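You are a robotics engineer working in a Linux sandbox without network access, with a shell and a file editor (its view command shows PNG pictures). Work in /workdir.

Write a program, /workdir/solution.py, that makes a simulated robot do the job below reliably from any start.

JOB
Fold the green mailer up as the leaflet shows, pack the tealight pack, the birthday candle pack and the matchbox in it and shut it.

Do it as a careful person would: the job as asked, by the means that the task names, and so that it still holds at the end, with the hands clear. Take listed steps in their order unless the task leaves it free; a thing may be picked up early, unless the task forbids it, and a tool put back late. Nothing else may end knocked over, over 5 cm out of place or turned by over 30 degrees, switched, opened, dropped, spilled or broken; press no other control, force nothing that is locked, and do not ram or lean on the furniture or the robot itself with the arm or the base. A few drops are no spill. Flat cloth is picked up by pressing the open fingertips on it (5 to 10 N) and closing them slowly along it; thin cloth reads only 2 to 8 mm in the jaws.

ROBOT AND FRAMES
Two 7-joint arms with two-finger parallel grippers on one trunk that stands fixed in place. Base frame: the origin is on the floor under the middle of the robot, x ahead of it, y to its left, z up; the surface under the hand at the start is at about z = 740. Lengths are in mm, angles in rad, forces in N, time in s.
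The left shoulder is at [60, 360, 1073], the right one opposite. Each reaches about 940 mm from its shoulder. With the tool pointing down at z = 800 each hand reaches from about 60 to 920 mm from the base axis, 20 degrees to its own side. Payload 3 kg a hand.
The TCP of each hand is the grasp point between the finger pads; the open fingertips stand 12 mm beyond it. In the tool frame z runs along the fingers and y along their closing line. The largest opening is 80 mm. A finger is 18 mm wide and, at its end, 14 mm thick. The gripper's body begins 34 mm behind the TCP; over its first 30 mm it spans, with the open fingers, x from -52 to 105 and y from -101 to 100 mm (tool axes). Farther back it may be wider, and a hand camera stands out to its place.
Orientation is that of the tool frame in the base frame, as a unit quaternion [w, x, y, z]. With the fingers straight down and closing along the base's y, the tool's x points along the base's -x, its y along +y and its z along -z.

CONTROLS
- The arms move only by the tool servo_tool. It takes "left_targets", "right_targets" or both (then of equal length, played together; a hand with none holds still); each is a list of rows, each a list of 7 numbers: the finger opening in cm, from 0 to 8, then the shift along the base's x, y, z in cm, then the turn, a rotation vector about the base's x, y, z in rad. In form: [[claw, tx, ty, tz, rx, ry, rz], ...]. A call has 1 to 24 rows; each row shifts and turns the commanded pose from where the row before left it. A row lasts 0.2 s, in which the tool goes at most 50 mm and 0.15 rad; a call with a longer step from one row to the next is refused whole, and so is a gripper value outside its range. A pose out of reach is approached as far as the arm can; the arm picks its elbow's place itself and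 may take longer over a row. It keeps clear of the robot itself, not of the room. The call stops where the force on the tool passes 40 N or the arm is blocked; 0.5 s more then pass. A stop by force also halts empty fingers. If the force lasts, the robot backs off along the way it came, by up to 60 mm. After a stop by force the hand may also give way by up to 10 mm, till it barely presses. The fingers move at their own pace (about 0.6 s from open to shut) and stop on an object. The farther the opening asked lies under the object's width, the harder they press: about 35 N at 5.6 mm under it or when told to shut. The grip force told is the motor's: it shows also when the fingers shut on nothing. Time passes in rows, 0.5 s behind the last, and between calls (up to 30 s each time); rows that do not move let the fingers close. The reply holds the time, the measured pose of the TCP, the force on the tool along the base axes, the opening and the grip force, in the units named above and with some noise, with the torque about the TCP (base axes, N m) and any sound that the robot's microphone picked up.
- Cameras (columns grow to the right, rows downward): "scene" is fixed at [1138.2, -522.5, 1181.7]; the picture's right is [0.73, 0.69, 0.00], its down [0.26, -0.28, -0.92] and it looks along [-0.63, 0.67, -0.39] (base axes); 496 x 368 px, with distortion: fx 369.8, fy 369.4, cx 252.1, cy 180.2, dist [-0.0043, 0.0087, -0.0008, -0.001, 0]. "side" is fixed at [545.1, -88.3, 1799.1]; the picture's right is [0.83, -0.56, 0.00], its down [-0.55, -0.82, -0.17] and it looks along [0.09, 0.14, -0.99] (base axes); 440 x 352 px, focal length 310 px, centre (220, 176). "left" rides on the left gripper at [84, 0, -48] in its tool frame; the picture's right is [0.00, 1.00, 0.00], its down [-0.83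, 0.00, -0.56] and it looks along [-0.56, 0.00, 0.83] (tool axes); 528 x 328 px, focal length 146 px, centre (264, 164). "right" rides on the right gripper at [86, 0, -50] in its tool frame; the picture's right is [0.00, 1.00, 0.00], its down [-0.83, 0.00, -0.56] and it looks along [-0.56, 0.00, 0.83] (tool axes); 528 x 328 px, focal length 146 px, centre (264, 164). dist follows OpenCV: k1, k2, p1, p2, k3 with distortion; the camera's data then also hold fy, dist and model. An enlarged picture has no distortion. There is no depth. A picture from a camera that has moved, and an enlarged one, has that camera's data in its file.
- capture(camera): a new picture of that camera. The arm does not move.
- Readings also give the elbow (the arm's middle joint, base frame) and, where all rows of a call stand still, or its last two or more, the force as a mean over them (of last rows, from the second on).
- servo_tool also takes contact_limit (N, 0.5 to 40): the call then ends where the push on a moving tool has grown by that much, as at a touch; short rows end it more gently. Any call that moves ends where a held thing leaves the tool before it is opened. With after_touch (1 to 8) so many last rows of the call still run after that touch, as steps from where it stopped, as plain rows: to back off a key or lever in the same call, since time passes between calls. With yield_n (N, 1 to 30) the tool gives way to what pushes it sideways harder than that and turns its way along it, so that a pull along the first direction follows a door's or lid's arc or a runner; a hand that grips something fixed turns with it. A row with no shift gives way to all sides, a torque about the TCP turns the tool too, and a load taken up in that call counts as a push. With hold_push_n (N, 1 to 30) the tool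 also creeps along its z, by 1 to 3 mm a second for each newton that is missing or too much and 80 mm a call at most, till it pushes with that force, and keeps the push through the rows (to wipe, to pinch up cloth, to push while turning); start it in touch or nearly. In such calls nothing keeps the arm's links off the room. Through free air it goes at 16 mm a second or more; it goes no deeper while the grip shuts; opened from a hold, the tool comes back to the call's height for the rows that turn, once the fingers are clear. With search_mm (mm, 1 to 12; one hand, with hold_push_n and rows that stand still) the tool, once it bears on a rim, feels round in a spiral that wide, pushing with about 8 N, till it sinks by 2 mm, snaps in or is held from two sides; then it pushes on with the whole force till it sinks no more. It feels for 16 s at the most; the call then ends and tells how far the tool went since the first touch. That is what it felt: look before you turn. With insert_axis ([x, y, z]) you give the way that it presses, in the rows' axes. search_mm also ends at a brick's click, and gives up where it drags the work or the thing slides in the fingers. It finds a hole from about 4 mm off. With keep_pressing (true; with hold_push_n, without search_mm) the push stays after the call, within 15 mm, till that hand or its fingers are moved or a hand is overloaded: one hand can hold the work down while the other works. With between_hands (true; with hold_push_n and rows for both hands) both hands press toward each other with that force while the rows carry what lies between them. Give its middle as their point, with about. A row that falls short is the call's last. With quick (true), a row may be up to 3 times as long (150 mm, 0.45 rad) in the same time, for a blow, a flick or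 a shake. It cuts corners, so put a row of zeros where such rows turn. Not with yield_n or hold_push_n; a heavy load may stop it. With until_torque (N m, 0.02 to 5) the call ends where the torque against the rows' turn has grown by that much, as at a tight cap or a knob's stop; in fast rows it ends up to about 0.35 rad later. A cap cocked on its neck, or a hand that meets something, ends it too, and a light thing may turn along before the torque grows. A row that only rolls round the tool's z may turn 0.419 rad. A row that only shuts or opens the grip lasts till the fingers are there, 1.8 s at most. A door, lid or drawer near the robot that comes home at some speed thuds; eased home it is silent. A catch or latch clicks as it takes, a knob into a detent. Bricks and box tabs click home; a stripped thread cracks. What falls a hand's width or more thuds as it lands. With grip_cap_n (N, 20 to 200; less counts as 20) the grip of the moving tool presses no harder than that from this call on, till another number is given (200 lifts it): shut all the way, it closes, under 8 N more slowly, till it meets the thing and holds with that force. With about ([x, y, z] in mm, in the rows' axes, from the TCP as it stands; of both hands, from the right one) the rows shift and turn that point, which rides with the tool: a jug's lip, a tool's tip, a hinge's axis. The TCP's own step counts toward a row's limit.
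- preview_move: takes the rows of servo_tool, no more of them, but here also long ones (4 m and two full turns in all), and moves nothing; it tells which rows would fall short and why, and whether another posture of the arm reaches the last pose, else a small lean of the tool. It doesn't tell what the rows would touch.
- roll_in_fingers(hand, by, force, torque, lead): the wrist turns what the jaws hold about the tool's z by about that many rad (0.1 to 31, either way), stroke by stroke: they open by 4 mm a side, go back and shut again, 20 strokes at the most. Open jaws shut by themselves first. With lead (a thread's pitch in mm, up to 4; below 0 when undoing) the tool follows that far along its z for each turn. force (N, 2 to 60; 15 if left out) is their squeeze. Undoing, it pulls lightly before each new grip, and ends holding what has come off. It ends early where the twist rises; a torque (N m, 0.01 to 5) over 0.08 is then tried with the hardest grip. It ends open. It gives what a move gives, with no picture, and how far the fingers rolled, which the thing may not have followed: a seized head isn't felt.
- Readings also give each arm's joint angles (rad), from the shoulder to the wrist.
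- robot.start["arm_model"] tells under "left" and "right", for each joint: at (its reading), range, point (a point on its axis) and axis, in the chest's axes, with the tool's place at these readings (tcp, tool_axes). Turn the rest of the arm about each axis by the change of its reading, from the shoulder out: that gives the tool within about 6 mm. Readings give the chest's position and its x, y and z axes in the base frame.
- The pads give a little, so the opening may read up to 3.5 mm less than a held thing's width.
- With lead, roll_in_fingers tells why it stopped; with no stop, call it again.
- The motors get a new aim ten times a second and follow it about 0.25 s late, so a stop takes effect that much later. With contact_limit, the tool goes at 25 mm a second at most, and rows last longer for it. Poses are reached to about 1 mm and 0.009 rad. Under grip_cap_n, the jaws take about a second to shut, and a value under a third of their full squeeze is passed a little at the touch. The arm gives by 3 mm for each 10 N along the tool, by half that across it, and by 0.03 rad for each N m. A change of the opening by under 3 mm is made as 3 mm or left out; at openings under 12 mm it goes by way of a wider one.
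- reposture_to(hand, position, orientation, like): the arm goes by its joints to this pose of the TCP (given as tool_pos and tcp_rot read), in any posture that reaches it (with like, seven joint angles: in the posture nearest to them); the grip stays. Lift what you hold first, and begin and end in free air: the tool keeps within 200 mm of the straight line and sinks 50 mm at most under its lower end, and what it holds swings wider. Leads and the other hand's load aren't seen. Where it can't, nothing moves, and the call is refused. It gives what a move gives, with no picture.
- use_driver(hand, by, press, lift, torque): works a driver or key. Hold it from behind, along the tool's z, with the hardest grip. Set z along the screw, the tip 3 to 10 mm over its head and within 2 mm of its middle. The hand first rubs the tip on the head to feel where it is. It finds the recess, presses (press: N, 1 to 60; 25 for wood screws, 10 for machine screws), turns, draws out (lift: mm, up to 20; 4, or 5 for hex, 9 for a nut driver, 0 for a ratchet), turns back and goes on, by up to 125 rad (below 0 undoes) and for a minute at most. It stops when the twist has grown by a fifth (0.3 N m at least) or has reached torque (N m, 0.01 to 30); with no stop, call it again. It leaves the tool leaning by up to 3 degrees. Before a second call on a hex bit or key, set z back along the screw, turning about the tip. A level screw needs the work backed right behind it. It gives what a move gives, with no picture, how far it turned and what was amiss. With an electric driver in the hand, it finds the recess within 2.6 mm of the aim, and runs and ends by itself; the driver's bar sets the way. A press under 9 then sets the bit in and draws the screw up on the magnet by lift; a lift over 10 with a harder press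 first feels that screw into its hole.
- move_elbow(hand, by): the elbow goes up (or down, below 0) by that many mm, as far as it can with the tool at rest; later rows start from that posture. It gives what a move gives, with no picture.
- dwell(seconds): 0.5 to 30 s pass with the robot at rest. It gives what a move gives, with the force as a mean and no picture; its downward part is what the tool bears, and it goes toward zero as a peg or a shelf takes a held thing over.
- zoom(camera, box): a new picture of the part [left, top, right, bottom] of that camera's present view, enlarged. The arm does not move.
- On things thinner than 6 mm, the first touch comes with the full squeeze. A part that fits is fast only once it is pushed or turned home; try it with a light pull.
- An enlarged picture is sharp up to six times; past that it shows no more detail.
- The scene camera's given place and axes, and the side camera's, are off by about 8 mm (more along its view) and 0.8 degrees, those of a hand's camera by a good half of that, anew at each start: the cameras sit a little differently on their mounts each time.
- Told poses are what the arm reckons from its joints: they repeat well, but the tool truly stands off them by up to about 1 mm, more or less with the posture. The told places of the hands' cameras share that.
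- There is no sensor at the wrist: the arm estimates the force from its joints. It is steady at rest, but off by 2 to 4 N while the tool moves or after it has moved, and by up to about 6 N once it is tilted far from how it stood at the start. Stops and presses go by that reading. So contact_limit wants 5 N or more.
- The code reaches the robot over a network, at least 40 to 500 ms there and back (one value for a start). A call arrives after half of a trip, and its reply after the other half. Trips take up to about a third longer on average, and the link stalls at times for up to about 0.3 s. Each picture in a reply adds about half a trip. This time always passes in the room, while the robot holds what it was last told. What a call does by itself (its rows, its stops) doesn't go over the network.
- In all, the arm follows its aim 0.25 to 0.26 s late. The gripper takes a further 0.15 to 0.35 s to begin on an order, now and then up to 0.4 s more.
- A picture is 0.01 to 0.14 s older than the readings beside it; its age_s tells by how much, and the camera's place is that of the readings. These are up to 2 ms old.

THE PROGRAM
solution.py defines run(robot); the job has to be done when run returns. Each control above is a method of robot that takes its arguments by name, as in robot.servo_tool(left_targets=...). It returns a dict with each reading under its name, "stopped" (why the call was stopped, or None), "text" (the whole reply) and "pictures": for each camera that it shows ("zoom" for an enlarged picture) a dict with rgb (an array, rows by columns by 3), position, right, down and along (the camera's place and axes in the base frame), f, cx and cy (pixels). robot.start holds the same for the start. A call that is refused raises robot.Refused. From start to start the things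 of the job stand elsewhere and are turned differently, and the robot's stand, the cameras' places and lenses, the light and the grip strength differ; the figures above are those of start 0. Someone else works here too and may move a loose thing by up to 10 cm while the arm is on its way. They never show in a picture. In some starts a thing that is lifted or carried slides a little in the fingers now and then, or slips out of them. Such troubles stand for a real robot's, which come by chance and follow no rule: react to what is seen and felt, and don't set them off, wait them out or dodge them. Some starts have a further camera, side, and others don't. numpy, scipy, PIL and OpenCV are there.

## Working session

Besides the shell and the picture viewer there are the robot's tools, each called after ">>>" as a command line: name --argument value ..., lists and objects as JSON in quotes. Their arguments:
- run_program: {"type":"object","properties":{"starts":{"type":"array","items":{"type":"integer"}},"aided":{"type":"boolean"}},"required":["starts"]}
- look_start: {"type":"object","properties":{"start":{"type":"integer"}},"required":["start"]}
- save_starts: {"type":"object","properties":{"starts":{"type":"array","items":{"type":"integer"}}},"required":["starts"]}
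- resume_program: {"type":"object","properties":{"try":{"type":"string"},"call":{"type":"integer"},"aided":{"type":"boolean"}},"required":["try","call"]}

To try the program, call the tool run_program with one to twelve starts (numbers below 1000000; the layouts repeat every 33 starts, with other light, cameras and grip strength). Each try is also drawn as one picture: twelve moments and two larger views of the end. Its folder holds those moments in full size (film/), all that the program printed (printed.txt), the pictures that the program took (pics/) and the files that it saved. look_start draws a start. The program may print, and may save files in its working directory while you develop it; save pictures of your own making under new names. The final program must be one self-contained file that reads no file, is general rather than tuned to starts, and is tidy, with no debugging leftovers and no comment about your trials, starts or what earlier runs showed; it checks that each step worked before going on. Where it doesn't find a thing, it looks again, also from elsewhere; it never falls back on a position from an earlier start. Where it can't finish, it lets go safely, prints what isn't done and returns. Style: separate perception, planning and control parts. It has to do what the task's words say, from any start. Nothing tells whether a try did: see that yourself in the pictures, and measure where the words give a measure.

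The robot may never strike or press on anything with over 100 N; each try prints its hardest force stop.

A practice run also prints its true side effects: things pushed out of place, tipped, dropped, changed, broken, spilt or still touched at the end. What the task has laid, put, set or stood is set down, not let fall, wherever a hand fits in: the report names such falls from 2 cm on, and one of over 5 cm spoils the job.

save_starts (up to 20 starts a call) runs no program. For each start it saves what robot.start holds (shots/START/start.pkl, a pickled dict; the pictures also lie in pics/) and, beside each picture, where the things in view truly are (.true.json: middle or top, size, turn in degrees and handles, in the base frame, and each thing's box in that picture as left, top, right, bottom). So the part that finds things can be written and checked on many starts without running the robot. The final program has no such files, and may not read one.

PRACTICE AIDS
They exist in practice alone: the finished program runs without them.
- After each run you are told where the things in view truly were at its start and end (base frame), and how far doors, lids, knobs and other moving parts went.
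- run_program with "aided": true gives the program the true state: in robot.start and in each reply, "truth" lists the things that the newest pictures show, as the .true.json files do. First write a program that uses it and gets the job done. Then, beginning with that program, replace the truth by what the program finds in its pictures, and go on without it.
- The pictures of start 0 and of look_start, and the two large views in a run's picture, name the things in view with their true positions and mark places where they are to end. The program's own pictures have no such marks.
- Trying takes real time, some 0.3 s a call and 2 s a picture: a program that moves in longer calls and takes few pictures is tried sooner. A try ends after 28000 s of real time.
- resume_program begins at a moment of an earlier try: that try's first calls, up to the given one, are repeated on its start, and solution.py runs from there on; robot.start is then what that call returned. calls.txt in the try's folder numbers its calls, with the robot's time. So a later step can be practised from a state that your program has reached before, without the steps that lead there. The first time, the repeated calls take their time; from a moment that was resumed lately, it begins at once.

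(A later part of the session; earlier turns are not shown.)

View /tmp/m.png

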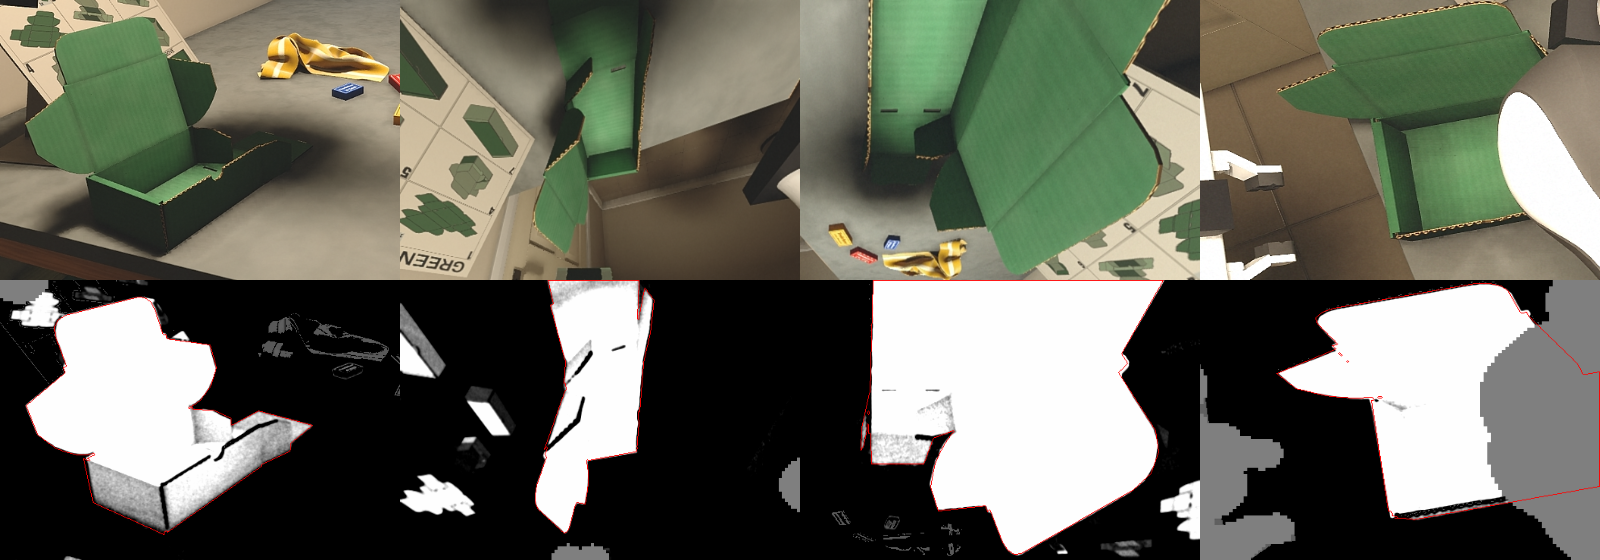

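```bash
cd /workdir && ls && wc -l src/* && cat mk.sh && cat dev/aid.py
```

```text
dev
last.sh
mk.sh
mont.py
pics
runs
shots
solution.py
src
start0
   236 src/a_geometry.py
   126 src/b_arm.py
   450 src/c_perception.py
   539 src/d_moves.py
   183 src/e_planner.py
   306 src/e_steps.py
   185 src/f_control.py
   264 src/g_job.py
  2289 total
#!/bin/bash
# mk.sh [resume.pkl|-] [python line]: dev build
cd /workdir; cat src/[a-g]_*.py dev/aid.py > solution.py
if [ -n "$1" ] && [ "$1" != - ]; then python3 -c "
import base64,zlib,sys
print('import base64,zlib;D.resume=zlib.decompress(base64.b64decode(%r));D.calls=%d'%(base64.b64encode(zlib.compress(open('$1','rb').read())),int('$1'[-8:-4])))" >> solution.py; fi
echo "$2" >> solution.py; python3 -m pyflakes solution.py 2>/dev/null | head; python3 -c "import ast;ast.parse(open('solution.py').read())"
# ---- dev only
import pickle,time
np.set_printoptions(precision=1,suppress=True,linewidth=200)
TN={'back wall':'back','front wall':'front','left back ear':'back_ear-','right back ear':'back_ear+','left front ear':'front_ear-','right front ear':'front_ear+','left outer wall':'outer-','right outer wall':'outer+','left wall top':'top-','right wall top':'top+','left inner wall':'inner-','right inner wall':'inner+','lid':'lid','left lid wing':'wing-','right lid wing':'wing+','tuck flap':'tuck'}
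PIV={'back':(0,59),'front':(0,-59),'outer+':(88.3,0),'outer-':(-88.3,0)}
class D: T={};seen={};calls=0;log=[];job=None;peek=();resume=None
def ab(n): return n.replace('front_ear','fe').replace('back_ear','be').replace('outer','o').replace('inner','i').replace('top','t').replace('wing','w').replace('front','F').replace('back','B')
def short(n): return n.replace('slide the mailer to ','>').replace('the ','').replace('birthday ','').replace(' pack','').replace('stand ','').replace('turn ','').replace('fold ','').replace(' up','').replace(' in','').replace(' wall','').replace('_ear','E').replace(' side','')
def _take(r):
    for t in r.get('truth',[]) or []:
        n=t['name'].replace('green mailer ','');o=D.T.get(n)
        if o and 'centre' in o and 'centre' in t and n not in TN and n!='green mailer' and not(D.step and D.step.pack and D.step.pack.name==n) and np.linalg.norm(np.subtract(t['centre'],o['centre']))>3 and not(D.job and D.job.world and any(p.name==n for p in D.job.world.packed)): print('  MOVED %s #%d-%d'%(n,D.seen[n],D.calls),np.subtract(t['centre'],o['centre']))
        D.T[n]=t;D.seen[n]=D.calls
D.step=None
_call=Control.call
def call(s,name,**a):
    try: r=_call(s,name,**a)
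    except Refusal as e: print('  REFUSED #%d'%D.calls,str(e)[:90]);raise
    D.calls+=1;_take(r)
    if name not in('zoom','capture') and D.job and D.job.world: trace(s,name,a,r)
    if r.get('stopped') and 'as much as' not in r['stopped'] and 'left the tool' not in r['stopped']: print('  STOP #%d'%D.calls,r['stopped'][:100])
    if r.get('heard') and 'click' not in str(r['heard']): print('  heard #%d'%D.calls,str(r['heard'])[:80])
    return r
Control.call=call
def true_state(since):
    T={k:t for k,t in D.T.items() if D.seen[k]>=since}
    if 'green mailer' not in T: return {}
    m=T['green mailer'];A=[(0,0)];B=[m['centre'][:2]]
    for k,t in T.items():
        if TN.get(k) in PIV: A.append(PIV[TN[k]]);B.append(t['pivot'][:2])
    A,B=np.array(A,float),np.array(B,float)
    v=optimize.least_squares(lambda v:np.r_[(apply(on_table(*v),at_height(A,0))[:,:2]-B).ravel(),v[2]-m['yaw']],[*m['centre'][:2],m['yaw']]).x
    return dict(zip(('x','y','yaw'),v),**{TN[k]:t['now'] for k,t in T.items() if k in TN})
D.note=''
def trace(s,name,a,r):
    w=D.job.world;inv=np.linalg.inv(w.frame);t=true_state(D.calls);T={TN[k]:v['now'] for k,v in D.T.items() if k in TN and D.seen[k]==D.calls}
    o=['#%d'%D.calls,short(D.step.name) if D.step else '',name[:3],D.note or '']+['%s=%.0f'%(ab(n),T[n]) for n in FOLDS if abs(T.get(n,0))>1.5 and not(88.5<T[n]<91.5)]
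    if t: o.append('@%.1f,%.1f,%.1f,z%.0f'%(*apply(inv,(t['x'],t['y'],740))[:2],wrap(t['yaw']-w.mailer['yaw']),D.T['green mailer']['centre'][2]-741))
    for h in HANDS:
        p=apply(inv,s.measured(h).p)
        if p[2]<250: o.append('%s(%.0f,%.0f,%.1f)w%.1f f(%.0f,%.0f,%.0f)'%(h[0],*p,s.measured(h).w,*inv[:3,:3]@s.force(h)))
    o+=[str(r.get('heard') or '')[:40],(r.get('stopped') or '')[:60]]
    open('trace.txt','a').write(' '.join(filter(None,o))+'\n')
def slim(v):
    return dict(camera=v.camera,rgb=v.rgb.astype(np.uint8),position=v.position,axes=v.axes,f=v.f,centre=v.centre,tint=v.tint,free=v.free.astype(np.uint8))
def dump(kind,**k): pickle.dump(k,open('%s_%04d.pkl'%(kind,D.calls),'wb'))
_rm=read_mailer
def read_mailer(views,before,expected,wide=False):
    f=_rm(views,before,expected,wide);D.last=f;D.wide=wide
    dump('rm',views=[slim(v) for v in views],before=before,expected=expected,truth=true_state(D.since),wide=wide);return f
_lm=Job.locate_mailer
def locate_mailer(s,changes):
    D.since=D.calls+1;b=s.world.mailer;_lm(s,changes);m=s.world.mailer;t=true_state(D.since);f=D.last
    o='ok%.2f%s'%(f.agreement,'W' if D.wide else '')
    if t: o+=' e%.0f,%.0f,%.0f'%(m['x']-t['x'],m['y']-t['y'],wrap(m['yaw']-t['yaw']))
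    if 'x' in changes: o+=' at %d,%d,%d'%tuple(s.world.place)
    for n in FOLDS:
        if n in changes and abs(changes[n]-b[n])>8 or abs(m[n]-t.get(n,m[n]))>6 or abs(m[n]-b[n])>8: o+=' %s=%.0f'%(ab(n),m[n])+('/%.0f'%t[n] if n in t and abs(t[n]-m[n])>2 else '')
    D.line+=' '+o
Job.locate_mailer=locate_mailer
D.views=[]
_tk=Eyes.take
def take(s,camera,box=None):
    v=_tk(s,camera,box);D.views.append(slim(v));return v
Eyes.take=take
def wt(w): return tuple(w._replace(packs={p.name:v for p,v in w.packs.items()},packed={p.name:v for p,v in w.packed.items()}))
_lp=Job.locate_pack
def locate_pack(s,pack,views=None):
    D.views=[];w0=wt(s.world)
    try: _lp(s,pack,views)
    finally: dump('lp',views=D.views+[slim(v) for v in views or []],world=w0,pack=pack.name,truth=D.T.get(pack.name))
    w=s.world;t=D.T.get(pack.name)
    if pack in w.packed: D.line+=' IN %(x).0f,%(y).0f,%(z).0f,%(yaw).0f'%w.packed[pack]+(' true %s'%apply(np.linalg.inv(w.frame),t['centre']) if t else '')
    elif t: p=w.packs[pack];D.line+=' p%.0f,%.0f,%.0f'%(p['x']-t['centre'][0],p['y']-t['centre'][1],wrap(2*(p['yaw']-t['yaw']))/2)
Job.locate_pack=locate_pack
_pf=Job.perform
def perform(s,step):
    D.step=step;D.line='#%d %s'%(D.calls,short(step.name));dump('w',world=wt(s.world),errors=s.eyes.errors,tints=s.eyes.tints,now=s.control.joints())
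    try: _pf(s,step)
    finally:
        open('steps.txt','a').write(D.line+'\n')
        if D.loud or step.name==D.prev or 'W' in D.line: print(D.line)
        D.prev=step.name if 'x' not in step.result else None
    if D.stop and D.stop in step.name: raise SystemExit
Job.perform=perform
D.stop=None;D.loud=False;D.prev=None
_sv=Job.survey
def survey(s):
    D.line='survey';D.job=s
    if D.resume:
        d=pickle.loads(D.resume);P={p.name:p for p in PACKS};w=World(*d['world'])
        s.world=w._replace(packs={P[k]:v for k,v in w.packs.items()},packed={P[k]:v for k,v in w.packed.items()});s.eyes.errors=d['errors'];s.eyes.tints=d['tints'];return
    _sv(s);t=true_state(0);m=s.world.mailer
    open('steps.txt','a').write(D.line+'\n');print(len(s.eyes.first),'cams',*(['e%.1f,%.1f,%.1f'%(m['x']-t['x'],m['y']-t['y'],wrap(m['yaw']-t['yaw']))] if t else []))
Job.survey=survey
_ei=Eyes.__init__
def ei(s,control,arms):
    if D.resume:
        P={}
        for c in('scene','side','left','right'):
            try: P[c]=control.picture(c)
            except Failure: pass
        control.readings={**control.readings,'pictures':P}
    _ei(s,control,arms)
Eyes.__init__=ei
_pi=Player.__init__
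def pi(s,control,eyes,world,step,plan):
    _pi(s,control,eyes,world,step,plan);D.line+=' %s%.1f'%(s.hand[0],plan.score)
Player.__init__=pi
_pm=Player.play_move
def pm(s,move):
    D.note=move.note or move.cue;_pm(s,move);D.note=''
    if move.note and any(k in s.step.name for k in D.peek):
        since=D.calls+1;s.eyes.look(apply(s.world.frame,at_height(rectangle(-150,150,-120,150),50)),30,[c for c in s.eyes.first if c not in HANDS]);t=true_state(since);inv=np.linalg.inv(s.world.frame)
        print('  #%d'%D.calls,move.note,*['%s=%.1f'%(ab(n),t[n]) for n in FOLDS if abs(t.get(n,0))>.5 and (n in('lid','tuck') or not 87<t[n]<94)],t and apply(inv,(t['x'],t['y'],740))[:2],t and '%.0f'%wrap(t['yaw']-s.world.mailer['yaw']),*['%s%s'%(h[0],inv[:3,:3]@s.control.force(h)) for h in HANDS],'w',*[s.control.readings[h+'_width'] for h in HANDS])
Player.play_move=pm
for _n in('aim','check_load'):
    def _w(s,_f=getattr(Player,_n),_n=_n):
        D.views=[]
        try: _f(s)
        finally: dump(_n[0]*2,views=D.views,world=wt(s.world),pack=s.step.pack.name,truth=D.T.get(s.step.pack.name),pose=tuple(s.control.measured(s.hand)),load=s.load)
        p=frame_of(s.world.packs[s.step.pack])[:3,3];D.line+=' %s%s'%(_n[0],(apply(s.correction,p)-p)[:2].round())
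    setattr(Player,_n,_w)
_run=run
def run(robot):
    _take(robot.start)
    try: _run(robot)
    except SystemExit: pass
    except Exception:
        import traceback;print('CRASH',*[l.strip()[:130] for l in traceback.format_exc().split('\n') if l.strip()[:1] not in '~^'][-5:],sep='\n')
```

```bash
cd /workdir && cat src/e_steps.py
```

```text
# ------------------------------------- planning: the steps and where to do them

Step = namedtuple("Step", "name scripts result done pack slot", defaults=(None, None, None))
SLOTS = dict(zip(PACKS, ((-24, 3, CARD), (24, 3, CARD), (24, -4, CARD + PACKS[1].size[2]))))
SHOULDERS = np.array([(60.0, 360.0), (60.0, -360.0)])
EASY_REACH, FULL_REACH = 750.0, 800.0
ROBOT_STAND = np.array([(165.0, y, TABLE_Z) for y in range(-520, 521, 15)])
FAIR_SCORE, GOOD_SCORE = 0.4, 0.6
PLACES_TRIED = 60


class World(namedtuple("World", "mailer packs packed table fixed")):
    """The state of the mailer, of each pack outside it, and in its own frame of each pack within it;
    the table's outline, and points all over the things that must stay where they are."""

    @property
    def frame(self):
        return frame_of(self.mailer)

    @property
    def place(self):
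        return np.array([self.mailer[key] for key in ("x", "y", "yaw")])

    def changed(self, changes):
        return self._replace(mailer={**self.mailer, **changes})

    def placed(self, place):
        return self.changed(dict(zip(("x", "y", "yaw"), place)))

    def lies_as_in(self, other):
        """Whether the mailer and the packs on the table lie as they do in another world."""
        return same_place(self.mailer, other.mailer, 6, 3) and all(
            pack in other.packs and same_place(state, other.packs[pack], 7, 360) for pack, state in self.packs.items())

    def without(self, *packs):
        return self._replace(packs={pack: state for pack, state in self.packs.items() if pack not in packs})

    def with_pack(self, pack, state):
        """The world with a pack seen in this state, on the table or in the box."""
        T = np.linalg.inv(self.frame) @ frame_of(state)
        packed = {other: there for other, there in self.packed.items() if other != pack}
        if state["z"] > 0:
            there = {"x": T[0, 3], "y": T[1, 3], "z": T[2, 3], "yaw": yaw_of(T)}
            return self.without(pack)._replace(packed={**packed, pack: there})
        return self._replace(packs={**self.packs, pack: state}, packed=packed)

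    def pack_areas(self, pack):
        """Where a pack may lie: the corners of an area, a test for its points, and the height there."""
        def within(cells):
            return inside(apply(self.frame, at_height(rectangle(-80, 80, -57, 57), 0))[:, :2], cells)

        def free(cells):
            apart = spatial.cKDTree(np.vstack([self.fixed, ROBOT_STAND])[:, :2]).query(cells, distance_upper_bound=20)[0] > 20
            return apart & (inside(self.table, cells) > 0) & (within(cells) < -25)

        areas = [(*WORKSPACE, free, 0.0)]
        if all(is_latched(self.mailer, side) for side in "+-"):
            floors = {CARD} | {there["z"] + other.size[2] for other, there in self.packed.items() if other != pack}
            areas += [(self.place[:2] - 160, self.place[:2] + 160, lambda cells: within(cells) > 12, z) for z in floors]
        return areas

    def origin(self, pack):
        """A pack's frame in the mailer frame."""
        return np.linalg.inv(self.frame) @ frame_of(self.packs[pack])

    def room(self, *more):
        points = [self.fixed, ROBOT_STAND, *more] + [pack_points(pack, state) for pack, state in self.packs.items()]
        return Room(self.table, spatial.cKDTree(np.vstack(points)))


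def pack_points(pack, state):
    rim = along_outline(footprint(pack.size), 6)
    top = np.vstack([rim, within_outline(footprint(pack.size), 12)])
    return apply(frame_of(state), np.vstack([at_height(rim, 2), at_height(top, pack.size[2])]))


def front_steps():
    return [Step("stand the front wall up", lambda world: fold_front(world.mailer), {"front": 85}, lambda f: f["front"] > 70)]


def back_steps(side):
    wing = "wing" + side
    return [Step("stand a wing up", lambda world: stand_wing(side), {wing: 63}, lambda f: f[wing] > 45 or f["back"] > 25),
            Step("stand the back wall up", lambda world: fold_back(side, world.mailer), {"back": 79, "lid": -11, wing: 47},
                 lambda f: f["back"] > 60)]


def side_steps(side, folds):
    outer, top, inner, wing = (name + side for name in ("outer", "top", "inner", "wing"))
    first = not latched_folds(folds)

    def ear_step(wall):
        ear = wall + "_ear" + side
        brushed = {wing: max(folds[wing], 72)} if wall == "back" and folds[wing] > 30 else {}
        return Step(f"turn the {ear} in", lambda world: fold_ear(wall, side, world.mailer, first), {ear: 71, **brushed},
                    lambda f: f[ear] > 35 or f[outer] > 30)

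    rolled = {**side_folds(side), "front": 89, "back": 89}
    return [ear_step("back"), ear_step("front"),
            Step(f"raise the side{side}", lambda world: raise_side(side, world.mailer), {outer: 45, top: 12, inner: 33},
                 lambda f: f[outer] > 30),
            Step(f"roll the side{side} in", lambda world: roll_side(side, world.mailer, first), rolled,
                 lambda f: is_latched(f, side))]


def pack_step(pack):
    return Step("pack the " + pack.name, lambda world: stow(pack.size, world.origin(pack), SLOTS[pack], world.mailer), {},
                lambda f: False, pack, SLOTS[pack])


def lid_steps():
    def wing_step(side):
        return Step(f"fold the wing{side}", lambda world: fold_wing(side, world.mailer), {"wing" + side: 89},
                    lambda f: f["wing" + side] > 83 or f["tuck"] > 52)

    return [wing_step("+"), wing_step("-"),
            Step("fold the tuck flap", lambda world: bend_tuck(world.mailer), {"tuck": 68, "lid": -19}, lambda f: f["tuck"] > 52),
            Step("shut the lid", lambda world: shut_lid(world.mailer), {"lid": 91, "tuck": 92},
                 lambda f: f["lid"] > 84 and f["tuck"] > 70)]


def undone(world, steps):
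    return [step for step in steps if not step.done(world.mailer)]


def next_stage(world):
    """The ways to go on: lists of steps, each to be done without moving the mailer in between."""
    floor = [pack for pack in PACKS[:2] if pack in world.packs]
    for choices in ([front_steps()], [back_steps(side) for side in "+-"], [side_steps(side, world.mailer) for side in "+-"],
                    [[pack_step(pack)] for pack in floor or world.packs], [lid_steps()]):
        ways = list(filter(None, (undone(world, steps) for steps in choices)))
        if ways:
            return [way for way in ways if len(way) == min(map(len, ways))]
    return []


def has_handle(folds):
    return folds["front"] > 40 or max(folds["wing+"], folds["wing-"]) > 45


def reach_of(points):
    return np.linalg.norm(np.asarray(points)[..., None, :2] - SHOULDERS, axis=-1).min(-1)


Layout = namedtuple("Layout", "way legs plans score")


class Arranger:
    """Finds where the mailer must lie for the next steps, how to slide it there, and where to put packs aside."""

    def __init__(self, planner, world, now):
        self.planner, self.world, self.now = planner, world, now
        self.room = world.room()
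        self.card = mailer_points(world.mailer)
        self.card = self.card[self.card[:, 2] < 270]
        self.feet = at_height(rectangle(-80, 80, -50, 50) + [(0, 130 if world.mailer["back"] < 45 else 0)], 0)
        self.margins = np.minimum(self.margins_at(world.place) - 2, (16, 6))

    def margins_at(self, place):
        frame = on_table(*place)
        return np.array([self.room.obstacles.query(apply(frame, self.card), distance_upper_bound=40)[0].min(),
                         inside(self.world.table, apply(frame, self.feet)).min()])

    def free(self, place):
        return (self.margins_at(place) >= self.margins).all()

    def places(self):
        """Places for the mailer, the most promising first: ahead of the robot with the lid away from it, and near."""
        grid = np.array(list(itertools.product(range(410, 690, 25), range(-330, 331, 30), range(-170, 11, 12))), float)
        askew = wrap(grid[:, 2] + 90 - np.degrees(np.arctan2(grid[:, 1], grid[:, 0])))
        away = np.linalg.norm(grid[:, :2] - self.world.place[:2], axis=1)
        cost = ((np.hypot(grid[:, 0], grid[:, 1]) - 570) / 50) ** 2 + (grid[:, 1] / 110) ** 2 + (askew / 20) ** 2 + away / 100
        spacing, tried = np.array([40, 45, 18]), np.zeros((0, 3))
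        for place in grid[np.argsort(cost)[:2500]]:
            if not (np.abs(tried - place) < spacing).all(1).any() and self.free(place):
                tried = np.vstack([tried, place])
                yield place

    def slideways(self, goal):
        """Free ways for the mailer to a place, as rows of places."""
        start = self.world.place
        turned = wrap(goal[2] - start[2])
        for angle in (turned, turned - math.copysign(360, turned))[:2 if abs(turned) > 100 else 1]:
            change = np.array([*(goal - start)[:2], angle])
            for shifted, part, aside in itertools.product((0.5, 0.1, 0.9), (0.5, 0.1, 0.9), (0, 50, -50)):
                stops = [start, start + change * (shifted, shifted, part) + (aside, aside / 2, 0), start + change]
                way = np.vstack([np.linspace(a, b, 2 + int(np.linalg.norm((b - a) / (15, 15, 4))))[1:]
                                 for a, b in zip(stops, stops[1:])])
                if all(self.free(place) for place in way[::-1]):
                    yield way
                    break

    def legs(self, way):
        """The way cut into parts that one grip each can do, or None."""
        for count in (1, 2, 3, 4):
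            legs, world = np.array_split(way, count), self.world
            for leg in legs:
                if not len(leg) or not self.planner.choose(slide_step("", leg).scripts(world), world.frame, self.room, self.now, 0.3):
                    break
                world = world.placed(leg[-1])
            else:
                return legs
        return None

    def plans_at(self, steps, place, wanted):
        """Plans for all steps with the mailer at a place, or None where one scores no more than wanted."""
        world, plans = self.world.placed(place), []
        for step in steps:
            plan = self.planner.choose(step.scripts(world), world.frame, world.without(step.pack).room(), self.now, GOOD_SCORE)
            if not plan or plan.score <= wanted:
                return None
            plans.append(plan)
            world = world.changed(step.result)
        return plans

    def layout(self, ways):
        """The first good layout for one of the ways to go on, else the best of those tried, or None."""
        best = None
        elsewhere = itertools.islice(self.places(), PLACES_TRIED if has_handle(self.world.mailer) else 0)
        for i, place in enumerate(itertools.chain([self.world.place], elsewhere)):
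            for way in ways:
                plans = self.plans_at(way, place, best.score + 0.1 * bool(i) if best else 0.0)
                legs = plans and next(filter(None, map(self.legs, self.slideways(place))), None) if i else []
                if plans and legs is not None:
                    best = Layout(way, legs, plans, min(plan.score for plan in plans))
                    if best.score > (GOOD_SCORE if i else FAIR_SCORE):
                        return best
        return best

    def taken_by(self, layout):
        """Points that the mailer and the hands pass close over the table in a layout."""
        places = np.vstack([self.world.place] + layout.legs)
        balls = np.vstack([plan.script.balls for plan in layout.plans])
        low = balls[balls[:, 2] - balls[:, 3] < 25, :3] * (1, 1, 0)
        return np.vstack([apply(on_table(*place), self.card) for place in places] + [apply(on_table(*places[-1]), low)])


def slide_step(name, leg):
    def scripts(world):
        return slide(world.mailer, [np.linalg.inv(world.frame) @ on_table(*place) for place in leg])

    return Step("slide the mailer to " + name, scripts, dict(zip(("x", "y", "yaw"), leg[-1])))


def free_spots(world, pack, taken):
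    """Spots for a pack within easy reach and off the points taken, the nearest first,
    and for each whether the pack can be drawn there over the table."""
    others, card = world.without(pack), apply(world.frame, mailer_points(world.mailer))
    here = frame_of(world.packs[pack])[:2, 3]
    near, busy = others.room(card).obstacles, others.room(card, taken).obstacles
    spots = here + within_outline(rectangle(-360, 360, -360, 360), 20)
    spots = spots[(inside(world.table, spots) > 45) & (reach_of(spots) < EASY_REACH) & (reach_of(spots) > 400)]
    points = pack_points(pack, world.packs[pack])[::2] - (*here, 0)
    gaps = busy.query(points + at_height(spots, 0)[:, None], distance_upper_bound=60)[0].min(1)
    order = np.argsort(np.linalg.norm(spots - here, axis=1) - 8 * np.minimum(gaps, 42))
    least = min(8.0, near.query(points + (*here, 0))[0].min() - 1)
    found = []
    for spot in spots[order][gaps[order] > 26]:
        if len(found) < 4 and all(np.linalg.norm(spot - other) > 50 for other, _ in found):
            way = at_height(np.linspace(here, spot, 12), 0)
            found.append((spot, near.query(points + way[:, None])[0].min() > least))
    return found


def removal_step(pack, taken=None):
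    """Moves a pack off the points taken or, without those, to where it is easy to take."""
    def scripts(world):
        state, origin = world.packs[pack], world.origin(pack)
        surroundings = apply(world.frame, at_height(within_outline(rectangle(-165, 165, -130, 190), 15), 2))
        headings = [math.degrees(math.atan2(y - state["y"], x - state["x"])) - world.mailer["yaw"] for x, y in SHOULDERS]
        for spot, clear in free_spots(world, pack, surroundings if taken is None else taken):
            goal = np.linalg.inv(world.frame) @ on_table(*spot, state["yaw"])
            if reach_of(frame_of(state)[:3, 3]) < FULL_REACH:
                yield from set_aside(pack.size, origin, goal, world.mailer)
            if clear:
                yield from drag(pack.size, origin, goal[:3, 3] - origin[:3, 3], headings, world.mailer)

    return Step("move the " + pack.name, scripts, {}, pack=pack)


def next_step(planner, world, now):
    """What to do next: a step of the job, or one that makes room for it; None when all is done."""
    ways = next_stage(world)
    if not ways:
        return None
    arranger = Arranger(planner, world, now)
    wanted = [way[0].pack for way in ways if way[0].pack]
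    far = [pack for pack in wanted if reach_of(frame_of(world.packs[pack])[:3, 3]) > FULL_REACH]
    near = [way for way in ways if way[0].pack not in far]
    layout = arranger.layout(near) if near else None
    if (not layout or layout.score < GOOD_SCORE) and not has_handle(world.mailer):
        handle = arranger.layout([back_steps(side)[:1] for side in "+-"])
        layout = max(filter(None, (layout, handle)), key=lambda option: option.score, default=None)
    if not layout or layout.score < FAIR_SCORE:
        spare = [pack for pack in world.packs if pack not in wanted]
        roomy = Arranger(planner, world.without(*spare), now).layout(near) if near and spare else None
        removals = [] if layout else [removal_step(pack) for pack in wanted]
        if roomy and (not layout or roomy.score > layout.score + 0.1):
            taken = arranger.taken_by(roomy)
            tree = spatial.cKDTree(taken)
            spare.sort(key=lambda pack: tree.query(pack_points(pack, world.packs[pack]))[0].min())
            removals = [removal_step(pack, taken) for pack in spare] + removals
        layout = next(filter(None, (arranger.layout([[step]]) for step in removals)), layout)
    if not layout:
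        raise Failure("found no way to " + ways[0][0].name)
    return slide_step(layout.way[0].name, layout.legs[0]) if layout.legs else layout.way[0]
```

```bash
cd /workdir && cat src/g_job.py src/f_control.py
```

```text
# ------------------------------------------------------------------ the job

BEARINGS = ((0, 15), (-100, 0), (100, 0))
SEARCH_SPOTS = ((650, 0), (600, -350), (600, 350), (450, -550), (450, 550))
ATTEMPTS, ROUTES_TRIED, MOST_STEPS = 6, 4, 80


class Job:
    def __init__(self, robot):
        self.arms = {hand: Arm(robot.start, hand) for hand in HANDS}
        self.control = Control(robot)
        self.planner = Planner(self.arms)
        self.eyes = Eyes(self.control, self.arms)
        self.world, self.false_alarm = None, False

    def run(self):
        self.survey()
        attempts = collections.Counter()
        for _ in range(MOST_STEPS):
            step = next_step(self.planner, self.world, self.control.joints())
            if step is None:
                return
            attempts[step.name] += 1
            if attempts[step.name] > ATTEMPTS * (2 if "x" in step.result else 1):
                raise Failure("could not " + step.name)
            self.perform(step)
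        raise Failure("the job takes too many steps")

    # -- looking

    def travel(self, route):
        """Follows a route as far as the robot takes it, and tells whether that was to its end."""
        for hand, q in route:
            try:
                self.control.go_by_joints(hand, self.arms[hand].pose(q), q)
            except Refusal:
                self.planner.refused[hand].append(q)
                return False
        return True

    def vantages(self, targets, bearings=BEARINGS):
        """Brings a hand's camera over the targets, in turn from several sides; yields that hand each time."""
        for target, (bearing, tilt), hand in itertools.product(targets, bearings, HANDS):
            route = self.planner.vantage(hand, target, bearing, tilt, self.control.joints())
            if route is not None and self.travel(route):
                yield hand

    def rough_blank(self):
        views = []
        for _ in itertools.chain([None], self.vantages(SEARCH_SPOTS, BEARINGS[:1])):
            views += self.eyes.look_round()
            self.eyes.learn_tints(views, None)
            score, blank = find_blank(views)
            if score > SURE_BLANK:
                return {**dict.fromkeys(FOLDS, 0.0), **blank}, views
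        raise Failure("the mailer is not to be seen")

    def survey(self):
        """Finds all things, and calibrates the cameras on the flat blank."""
        blank, wide = self.rough_blank()
        card = apply(frame_of(blank), mailer_points(blank))
        close = self.eyes.look(card, 30)
        for hand in self.vantages([apply(frame_of(blank), (0, 70, 0))]):
            wide += self.eyes.look_round([hand])
            close += self.eyes.look(card, 30, [hand])
        self.travel(self.planner.route(self.control.joints(), {hand: self.planner.parks[hand][0] for hand in HANDS}) or [])
        fixed_cameras = [camera for camera in self.eyes.first if camera not in HANDS]
        wide += self.eyes.look_round(fixed_cameras)
        close += self.eyes.look(card, 30, fixed_cameras)
        self.eyes.learn_tints(wide + close, blank)
        found = calibrate(close, blank)
        if found.agreement < SURE_FIT:
            raise Failure("the pictures of the mailer do not agree")
        self.eyes.errors = found.state
        blank, wide = {name: found.state[name] for name in blank}, [self.eyes.adjusted(view) for view in wide]
        self.world = World(blank, {}, {}, find_table(wide, blank), np.zeros((0, 3)))
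        for pack in PACKS:
            self.locate_pack(pack, wide)
        outlines = [apply(frame_of(state), at_height(footprint(pack.size), 0))[:, :2] for pack, state in self.world.packs.items()]
        self.world = self.world._replace(fixed=np.vstack([find_leaflet(wide), find_cloth(wide, self.world.table, outlines)]))

    def locate_mailer(self, changes):
        """Reads the mailer's state, which should have undergone these changes; looks from elsewhere till it is sure."""
        before, expected = self.world.mailer, self.world.changed(changes).mailer
        card = np.vstack([apply(frame_of(state), mailer_points(state)) for state in (before, expected)])
        views = self.eyes.look(card, 30)
        best = read_mailer(views, before, expected)
        if not is_sure(best):
            for hand in itertools.islice(self.vantages([frame_of(expected)[:3, 3]]), 4):
                views += self.eyes.look(card, 110, [hand, "scene"])
                best = read_mailer(views, before, expected, wide=True)
                if is_sure(best):
                    break
        if best.agreement < FAIR_FIT:
            raise Failure("the mailer's state is not to be made out")
        self.world = self.world.changed(best.state)

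    def locate_pack(self, pack, views=None):
        """Finds a pack on the table or in the box; looks from elsewhere till it is seen."""
        mailer = self.world.mailer
        last = [frame_of(state)[:3, 3] for state in (mailer, self.world.packs.get(pack)) if state]
        views = views or self.eyes.look_round()
        for hand in itertools.chain([None], self.vantages(last + list(SEARCH_SPOTS), BEARINGS[:2])):
            views = views + (self.eyes.look_round([hand]) if hand else [])
            score, state = max((find_pack(pack, past_mailer(views, mailer, area[-1] + pack.size[2]), *area)
                                for area in self.world.pack_areas(pack)), key=lambda found: found[0])
            if score > SURE_PACK:
                views = past_mailer(self.eyes.look(pack_points(pack, state), 25) + views, mailer, state["z"] + pack.size[2])
                self.world = self.world.with_pack(pack, fit_pack(pack, views, state).state)
                return
        raise Failure(f"the {pack.name} is not to be seen")

    def watch_packs(self):
        """Locates anew each pack on the table that shows up somewhere else than it was."""
        views = self.eyes.look_round() if self.world.packs else []
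        for pack, state in self.world.packs.items():
            if has_moved(pack, past_mailer(views, self.world.mailer, pack.size[2]), state):
                self.locate_pack(pack)

    # -- acting

    def perform(self, step):
        """Does a step and looks at what came of it."""
        world = self.world
        for _ in range(ROUTES_TRIED):
            plan = self.planner.choose(step.scripts(world), world.frame, world.without(step.pack).room(), self.control.joints())
            if plan and self.travel(plan.route):
                break
        else:
            print(f"The arms find no way to {step.name} from here.")
            return
        player, alarm = Player(self.control, self.eyes, world, step, plan), False
        try:
            player.play(wary=not self.false_alarm)
        except Failure as failure:
            print(f"Trying to {step.name}: {failure}.")
            player.withdraw(failure)
            alarm = isinstance(failure, Misplaced)
        self.locate_mailer({} if alarm else step.result)
        if step.pack:
            self.locate_pack(step.pack)
        self.watch_packs()
        self.false_alarm = alarm and self.world.lies_as_in(world)


def is_sure(found):
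    return found.agreement > SURE_FIT and max(found.spread["x"], found.spread["y"]) < 1.5


class Player:
    """Plays a plan, with a look wherever a move's cue asks for one."""

    def __init__(self, control, eyes, world, step, plan):
        self.control, self.eyes, self.world, self.step, self.plan = control, eyes, world, step, plan
        self.hand = plan.hands["work"]
        self.correction = np.eye(4)
        self.trail, self.load, self.taken_at, self.wary = [], None, 0, True

    def follow(self, paths, **options):
        frame = self.correction @ self.world.frame
        paths = {self.plan.hands[role]: [pose.under(frame) for pose in path] for role, path in paths.items() if path}
        self.trail.append({hand: [self.control.aim[hand]] + path[:-1] for hand, path in paths.items()})
        return self.control.follow(paths, **options)

    def play(self, wary):
        script, self.wary = self.plan.script, wary
        self.control.grip = FIRM
        self.follow({role: path[:1] for role, path in script.paths.items()}, rest=2)
        self.trail = []
        cues = {"aim": self.aim, "lifted": self.lifted, "check load": self.check_load}
        for move in script.moves:
            self.play_move(move)
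            if move.cue:
                cues[move.cue]()
            elif move is script.moves[0] and not self.step.pack:
                self.check_mailer()
        self.follow({role: path[-1:] for role, path in script.paths.items()})

    def play_move(self, move):
        control = self.control
        control.grip = move.grip
        if move.push:
            control.press(self.hand, move.work[0].w, move.push, move.rest, move.click)
        elif self.follow({"work": move.work, "hold": move.hold}, step=move.step, rest=move.rest, carrying=bool(move.width),
                         **({"contact_limit": move.limit} if move.limit else {})):
            goal = move.work[-1].under(self.correction @ self.world.frame)
            if np.linalg.norm(goal.p - control.measured(self.hand).p) > 5:
                raise Failure("the hand met something")
        if move.width and not self.holds(move.width):
            raise Failure("the jaws do not hold what they should")
        if move.dwell:
            control.dwell(move.dwell)

    def holds(self, width):
        return -4.5 < self.control.measured(self.hand).w - width < 3.0

    def check_mailer(self):
        """Makes sure that nobody has moved the mailer while the hands were on their way."""
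        state = self.world.mailer
        views = self.eyes.look(apply(self.world.frame, mailer_points(state)), 60)
        _, seen = scan(MAILER, state, places_near(state, 100, 30, 10), views)
        if self.wary and not same_place(seen, state, 15, 7):
            raise Misplaced("the mailer has moved")

    def aim(self):
        """Corrects the next moves by where the pack is seen from close by."""
        pack, state = self.step.pack, self.world.packs[self.step.pack]
        views = past_mailer(self.eyes.look(pack_points(pack, state), 50), self.world.mailer, pack.size[2])
        seen = recheck_pack(pack, views, state)
        if seen is None and self.wary:
            raise Misplaced(f"the {pack.name} has moved")
        self.correction = frame_of(seen or state) @ np.linalg.inv(frame_of(state))

    def lifted(self):
        """Notes where the pack is in the jaws."""
        taking = self.trail[-1][self.hand][0]
        self.load = np.linalg.inv(rigid(taking.R, taking.p)) @ self.correction @ frame_of(self.world.packs[self.step.pack])
        self.correction, self.taken_at = np.eye(4), len(self.trail) - 1

    def check_load(self):
        """Corrects the next moves by how far the pack has slid in the jaws."""
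        self.check_mailer()
        pack, pose = self.step.pack, self.control.measured(self.hand)
        T = rigid(pose.R, pose.p) @ self.load
        state = {"x": T[0, 3], "y": T[1, 3], "z": T[2, 3] - TABLE_Z, "yaw": yaw_of(T)}
        views = past_mailer(self.eyes.look(pack_points(pack, state), 20), self.world.mailer, state["z"] + pack.size[2])
        found = fit_pack(pack, views, state, {"x": 6, "y": 6, "z": 3, "pitch": 6})
        if found.agreement > FAIR_FIT:
            along = heading(state["yaw"])
            self.correction = rigid(p=along * (along @ (T[:3, 3] - frame_of(found.state)[:3, 3])))

    def retrace(self, trail, **options):
        for paths in trail[::-1]:
            self.control.follow({hand: path[::-1] for hand, path in paths.items()}, step=20, **options)

    def withdraw(self, failure):
        """Takes the hands away after a failure; a pack that is still held goes back to where it lay."""
        try:
            if self.load is not None and self.holds(self.step.pack.size[1]):
                self.retrace(self.trail[self.taken_at:], carrying=True)
            elif isinstance(failure, Misplaced):
                self.retrace(self.trail)
        except Failure as another:
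            print(f"On the way back: {another}.")
        self.control.let_go()


def unfinished(world):
    if world is None:
        return ["fold the mailer", "pack it", "shut it"]
    steps = (front_steps() + back_steps("+")[1:] + side_steps("+", world.mailer) + side_steps("-", world.mailer)
             + [pack_step(pack) for pack in PACKS if pack not in world.packed] + lid_steps())
    return [step.name for step in steps if not step.done(world.mailer)]


def run(robot):
    job = Job(robot)
    try:
        job.run()
    except Failure as failure:
        job.control.let_go()
        print(f"Stopped: {failure}. Still to do: {', '.join(unfinished(job.world))}.")
    else:
        print("The mailer is folded, packed and shut.")
# ------------------------------------------------------------------ control

ROWS_PER_CALL = 24
ROW_TURN = 0.14


class Control:
    """Turns paths of poses into the robot's calls and keeps track of the hands' aims."""

    def __init__(self, robot):
        self.robot = robot
        self.readings = robot.start
        self.aim = {hand: self.measured(hand) for hand in HANDS}
        self.grip, self.caps = FIRM, dict.fromkeys(HANDS, FIRM)
        self.clicks = 0

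    def measured(self, hand):
        w, x, y, z = self.readings[hand + "_tcp_rot"]
        return Pose(np.array(self.readings[hand + "_tool_pos"], float),
                    Rotation.from_quat([x, y, z, w]).as_matrix(), float(self.readings[hand + "_width"]))

    def joints(self):
        return {hand: np.array(self.readings[hand + "_joint angles"], float) for hand in HANDS}

    def force(self, hand):
        return np.array(self.readings[hand + "_ft_force"], float)

    def call(self, name, **arguments):
        try:
            reply = getattr(self.robot, name)(**arguments)
        except self.robot.Refused as refusal:
            raise Refusal(f"{name} was refused: {refusal}") from refusal
        if "left_tool_pos" in reply:
            self.readings = reply
        self.clicks += str(reply.get("heard")).count("click")
        return reply

    def resync(self, hands):
        for hand in hands:
            self.aim[hand] = self.measured(hand).opened(self.aim[hand].w)

    def follow(self, paths, step=45.0, rest=0, carrying=False, **options):
        """Plays paths of poses. Returns True where it ended early, at a touch that was asked for."""
        steps = subdivide({hand: [self.aim[hand]] + list(path) for hand, path in paths.items()}, step, ROW_TURN)
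        steps = {hand: path + path[-1:] * rest for hand, path in steps.items()}
        interruptions, jolted = 0, False
        while any(steps.values()):
            stopped = self.servo({hand: self.rows(hand, path[:ROWS_PER_CALL]) for hand, path in steps.items()}, **options)
            if not stopped:
                steps = {hand: path[ROWS_PER_CALL:] for hand, path in steps.items()}
                continue
            if "as much as was asked" in stopped and not jolted:
                self.resync(paths)
                return True
            aims = dict(self.aim)
            self.resync(HANDS)
            interruptions += 1
            if "passed its limit" in stopped and not jolted and "contact_limit" not in options:
                jolted, options = True, {**options, "contact_limit": 22.0}
            elif carrying or "left the tool" not in stopped or interruptions > 4:
                raise Failure("a move was stopped: " + stopped.partition("(the readings")[0])
            # Card that springs from between the fingers or against them is no harm: both hands take up their aims again.
            row = re.search(r"row (\d+)", stopped)
            done = int(row.group(1)) - 1 if row else 0
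            remaining = {hand: steps[hand][done:] if hand in steps else [aims[hand]] for hand in HANDS}
            steps = subdivide({hand: [self.aim[hand]] + path for hand, path in remaining.items()}, step, ROW_TURN)
        for hand in paths:
            if self.measured(hand).steps_to(self.aim[hand], 16, 0.1) > 1:
                self.resync([hand])
                raise Failure(f"the {hand} hand fell short of its aim")
        return False

    def press(self, hand, w, newtons, rest, until_click=False):
        """Presses along the tool with a steady force, with the jaws at the opening w."""
        clicks = self.clicks
        for _ in range(2 if until_click else 1):
            stopped = self.servo({hand: [[w / 10, 0, 0, 0, 0, 0, 0]] * (rest + 1)}, hold_push_n=newtons, keep_pressing=True)
            self.aim[hand] = self.measured(hand).opened(w)
            if stopped and "left the tool" not in stopped:
                raise Failure("a press was stopped: " + stopped)
            if self.clicks > clicks:
                break

    def servo(self, rows, **options):
        if any(self.caps[hand] != self.grip for hand in rows):
            options["grip_cap_n"] = self.grip
            self.caps.update(dict.fromkeys(rows, self.grip))
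        return self.call("servo_tool", **{hand + "_targets": r for hand, r in rows.items()}, **options)["stopped"]

    def rows(self, hand, poses):
        rows = []
        for pose in poses:
            vector = Rotation.from_matrix(pose.R @ self.aim[hand].R.T).as_rotvec()
            rows.append([float(v) for v in (pose.w / 10, *(pose.p - self.aim[hand].p) / 10, *vector)])
            self.aim[hand] = pose
        return rows

    def let_go(self):
        """Opens the jaws, draws each low hand back along its fingers and lifts it to cruising height."""
        self.resync(HANDS)
        for hand in HANDS:
            pose = self.measured(hand)
            if lowest_point(pose) > TABLE_Z + CRUISE - 20:
                continue
            opened = pose.moved(UP * 2).opened(min(max(pose.w + 8, 30), 80))
            back = opened.backed(45).moved(UP * 10)
            high = back.moved(UP * max(0.0, TABLE_Z + CRUISE - lowest_point(back)))
            for goal, options in ((opened, {"rest": 4}), (back, {"step": 12}), (high, {"step": 25})):
                try:
                    self.follow({hand: [goal]}, **options)
                except Failure as failure:
                    print(f"While letting go: {failure}.")

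    def dwell(self, seconds):
        self.call("dwell", seconds=seconds)

    def go_by_joints(self, hand, pose, q):
        x, y, z, w = Rotation.from_matrix(pose.R).as_quat()
        reply = self.call("reposture_to", hand=hand, position=pose.p.tolist(),
                          orientation=[float(v) for v in (w, x, y, z)], like=q.tolist())
        self.resync([hand])
        if reply["stopped"]:
            raise Failure("a change of posture was stopped: " + reply["stopped"])

    def picture(self, camera, box=None):
        if box is None:
            return self.call("capture", camera=camera)["pictures"][camera]
        return self.call("zoom", camera=camera, box=[int(v) for v in box])["pictures"]["zoom"]


class Eyes:
    """Takes pictures, and keeps what is known of each camera: its error and the table's hue in it."""

    def __init__(self, control, arms):
        self.control, self.arms = control, arms
        self.first = {camera: View(camera, picture) for camera, picture in control.readings["pictures"].items()}
        self.first_poses = {hand: control.measured(hand) for hand in HANDS}
        self.errors, self.tints = {}, {}

    def bodies(self):
        joints = self.control.joints()
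        return np.vstack([self.arms[hand].body(joints[hand], self.control.measured(hand)) for hand in HANDS])

    def adjusted(self, view):
        view = view.corrected(camera_error(self.errors, view.camera))
        view.tint = self.tints.get(view.camera, view.tint)
        return view

    def take(self, camera, box=None):
        return self.adjusted(View(camera, self.control.picture(camera, box)).behind(self.bodies()))

    def framing(self, camera, points):
        """The part of a camera's present view that shows the points, or None where it shows too few of them."""
        view = copy.copy(self.first[camera])
        if camera in HANDS:
            then, now = self.first_poses[camera], self.control.measured(camera)
            R = now.R @ then.R.T
            view.position, view.axes = now.p + R @ (view.position - then.p), view.axes @ R.T
        pixels = view.project(points)
        shown = pixels[sample(view.behind(self.bodies()).free, pixels[None])[0] > 0.5]
        if len(shown) < 0.2 * len(points):
            return None
        part = np.clip((np.ptp(shown, axis=0) / view.size).max() * 1.1, 1 / 6, 1)
        size = np.round(view.size * part)
        corner = np.clip(np.round((shown.min(0) + shown.max(0) - size) / 2), 0, view.size - size)
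        return [*corner, *(corner + size)]

    def look(self, points, margin, cameras=None):
        """Enlarged views of some points and a margin round them."""
        points = np.vstack([points[::1 + len(points) // 60] + d for d in np.vstack([np.eye(3), -np.eye(3)[:2]]) * margin])
        boxes = {camera: self.framing(camera, points) for camera in cameras or self.first}
        return [self.take(camera, box) for camera, box in boxes.items() if box]

    def look_round(self, cameras=None):
        return [self.take(camera) for camera in cameras or self.first]

    def learn_tints(self, views, blank):
        for camera in self.first:
            tint = table_tint([view for view in views if view.camera == camera], blank)
            if tint is not None:
                self.tints[camera] = tint
        for view in views:
            view.tint = self.tints.get(view.camera, view.tint)
```

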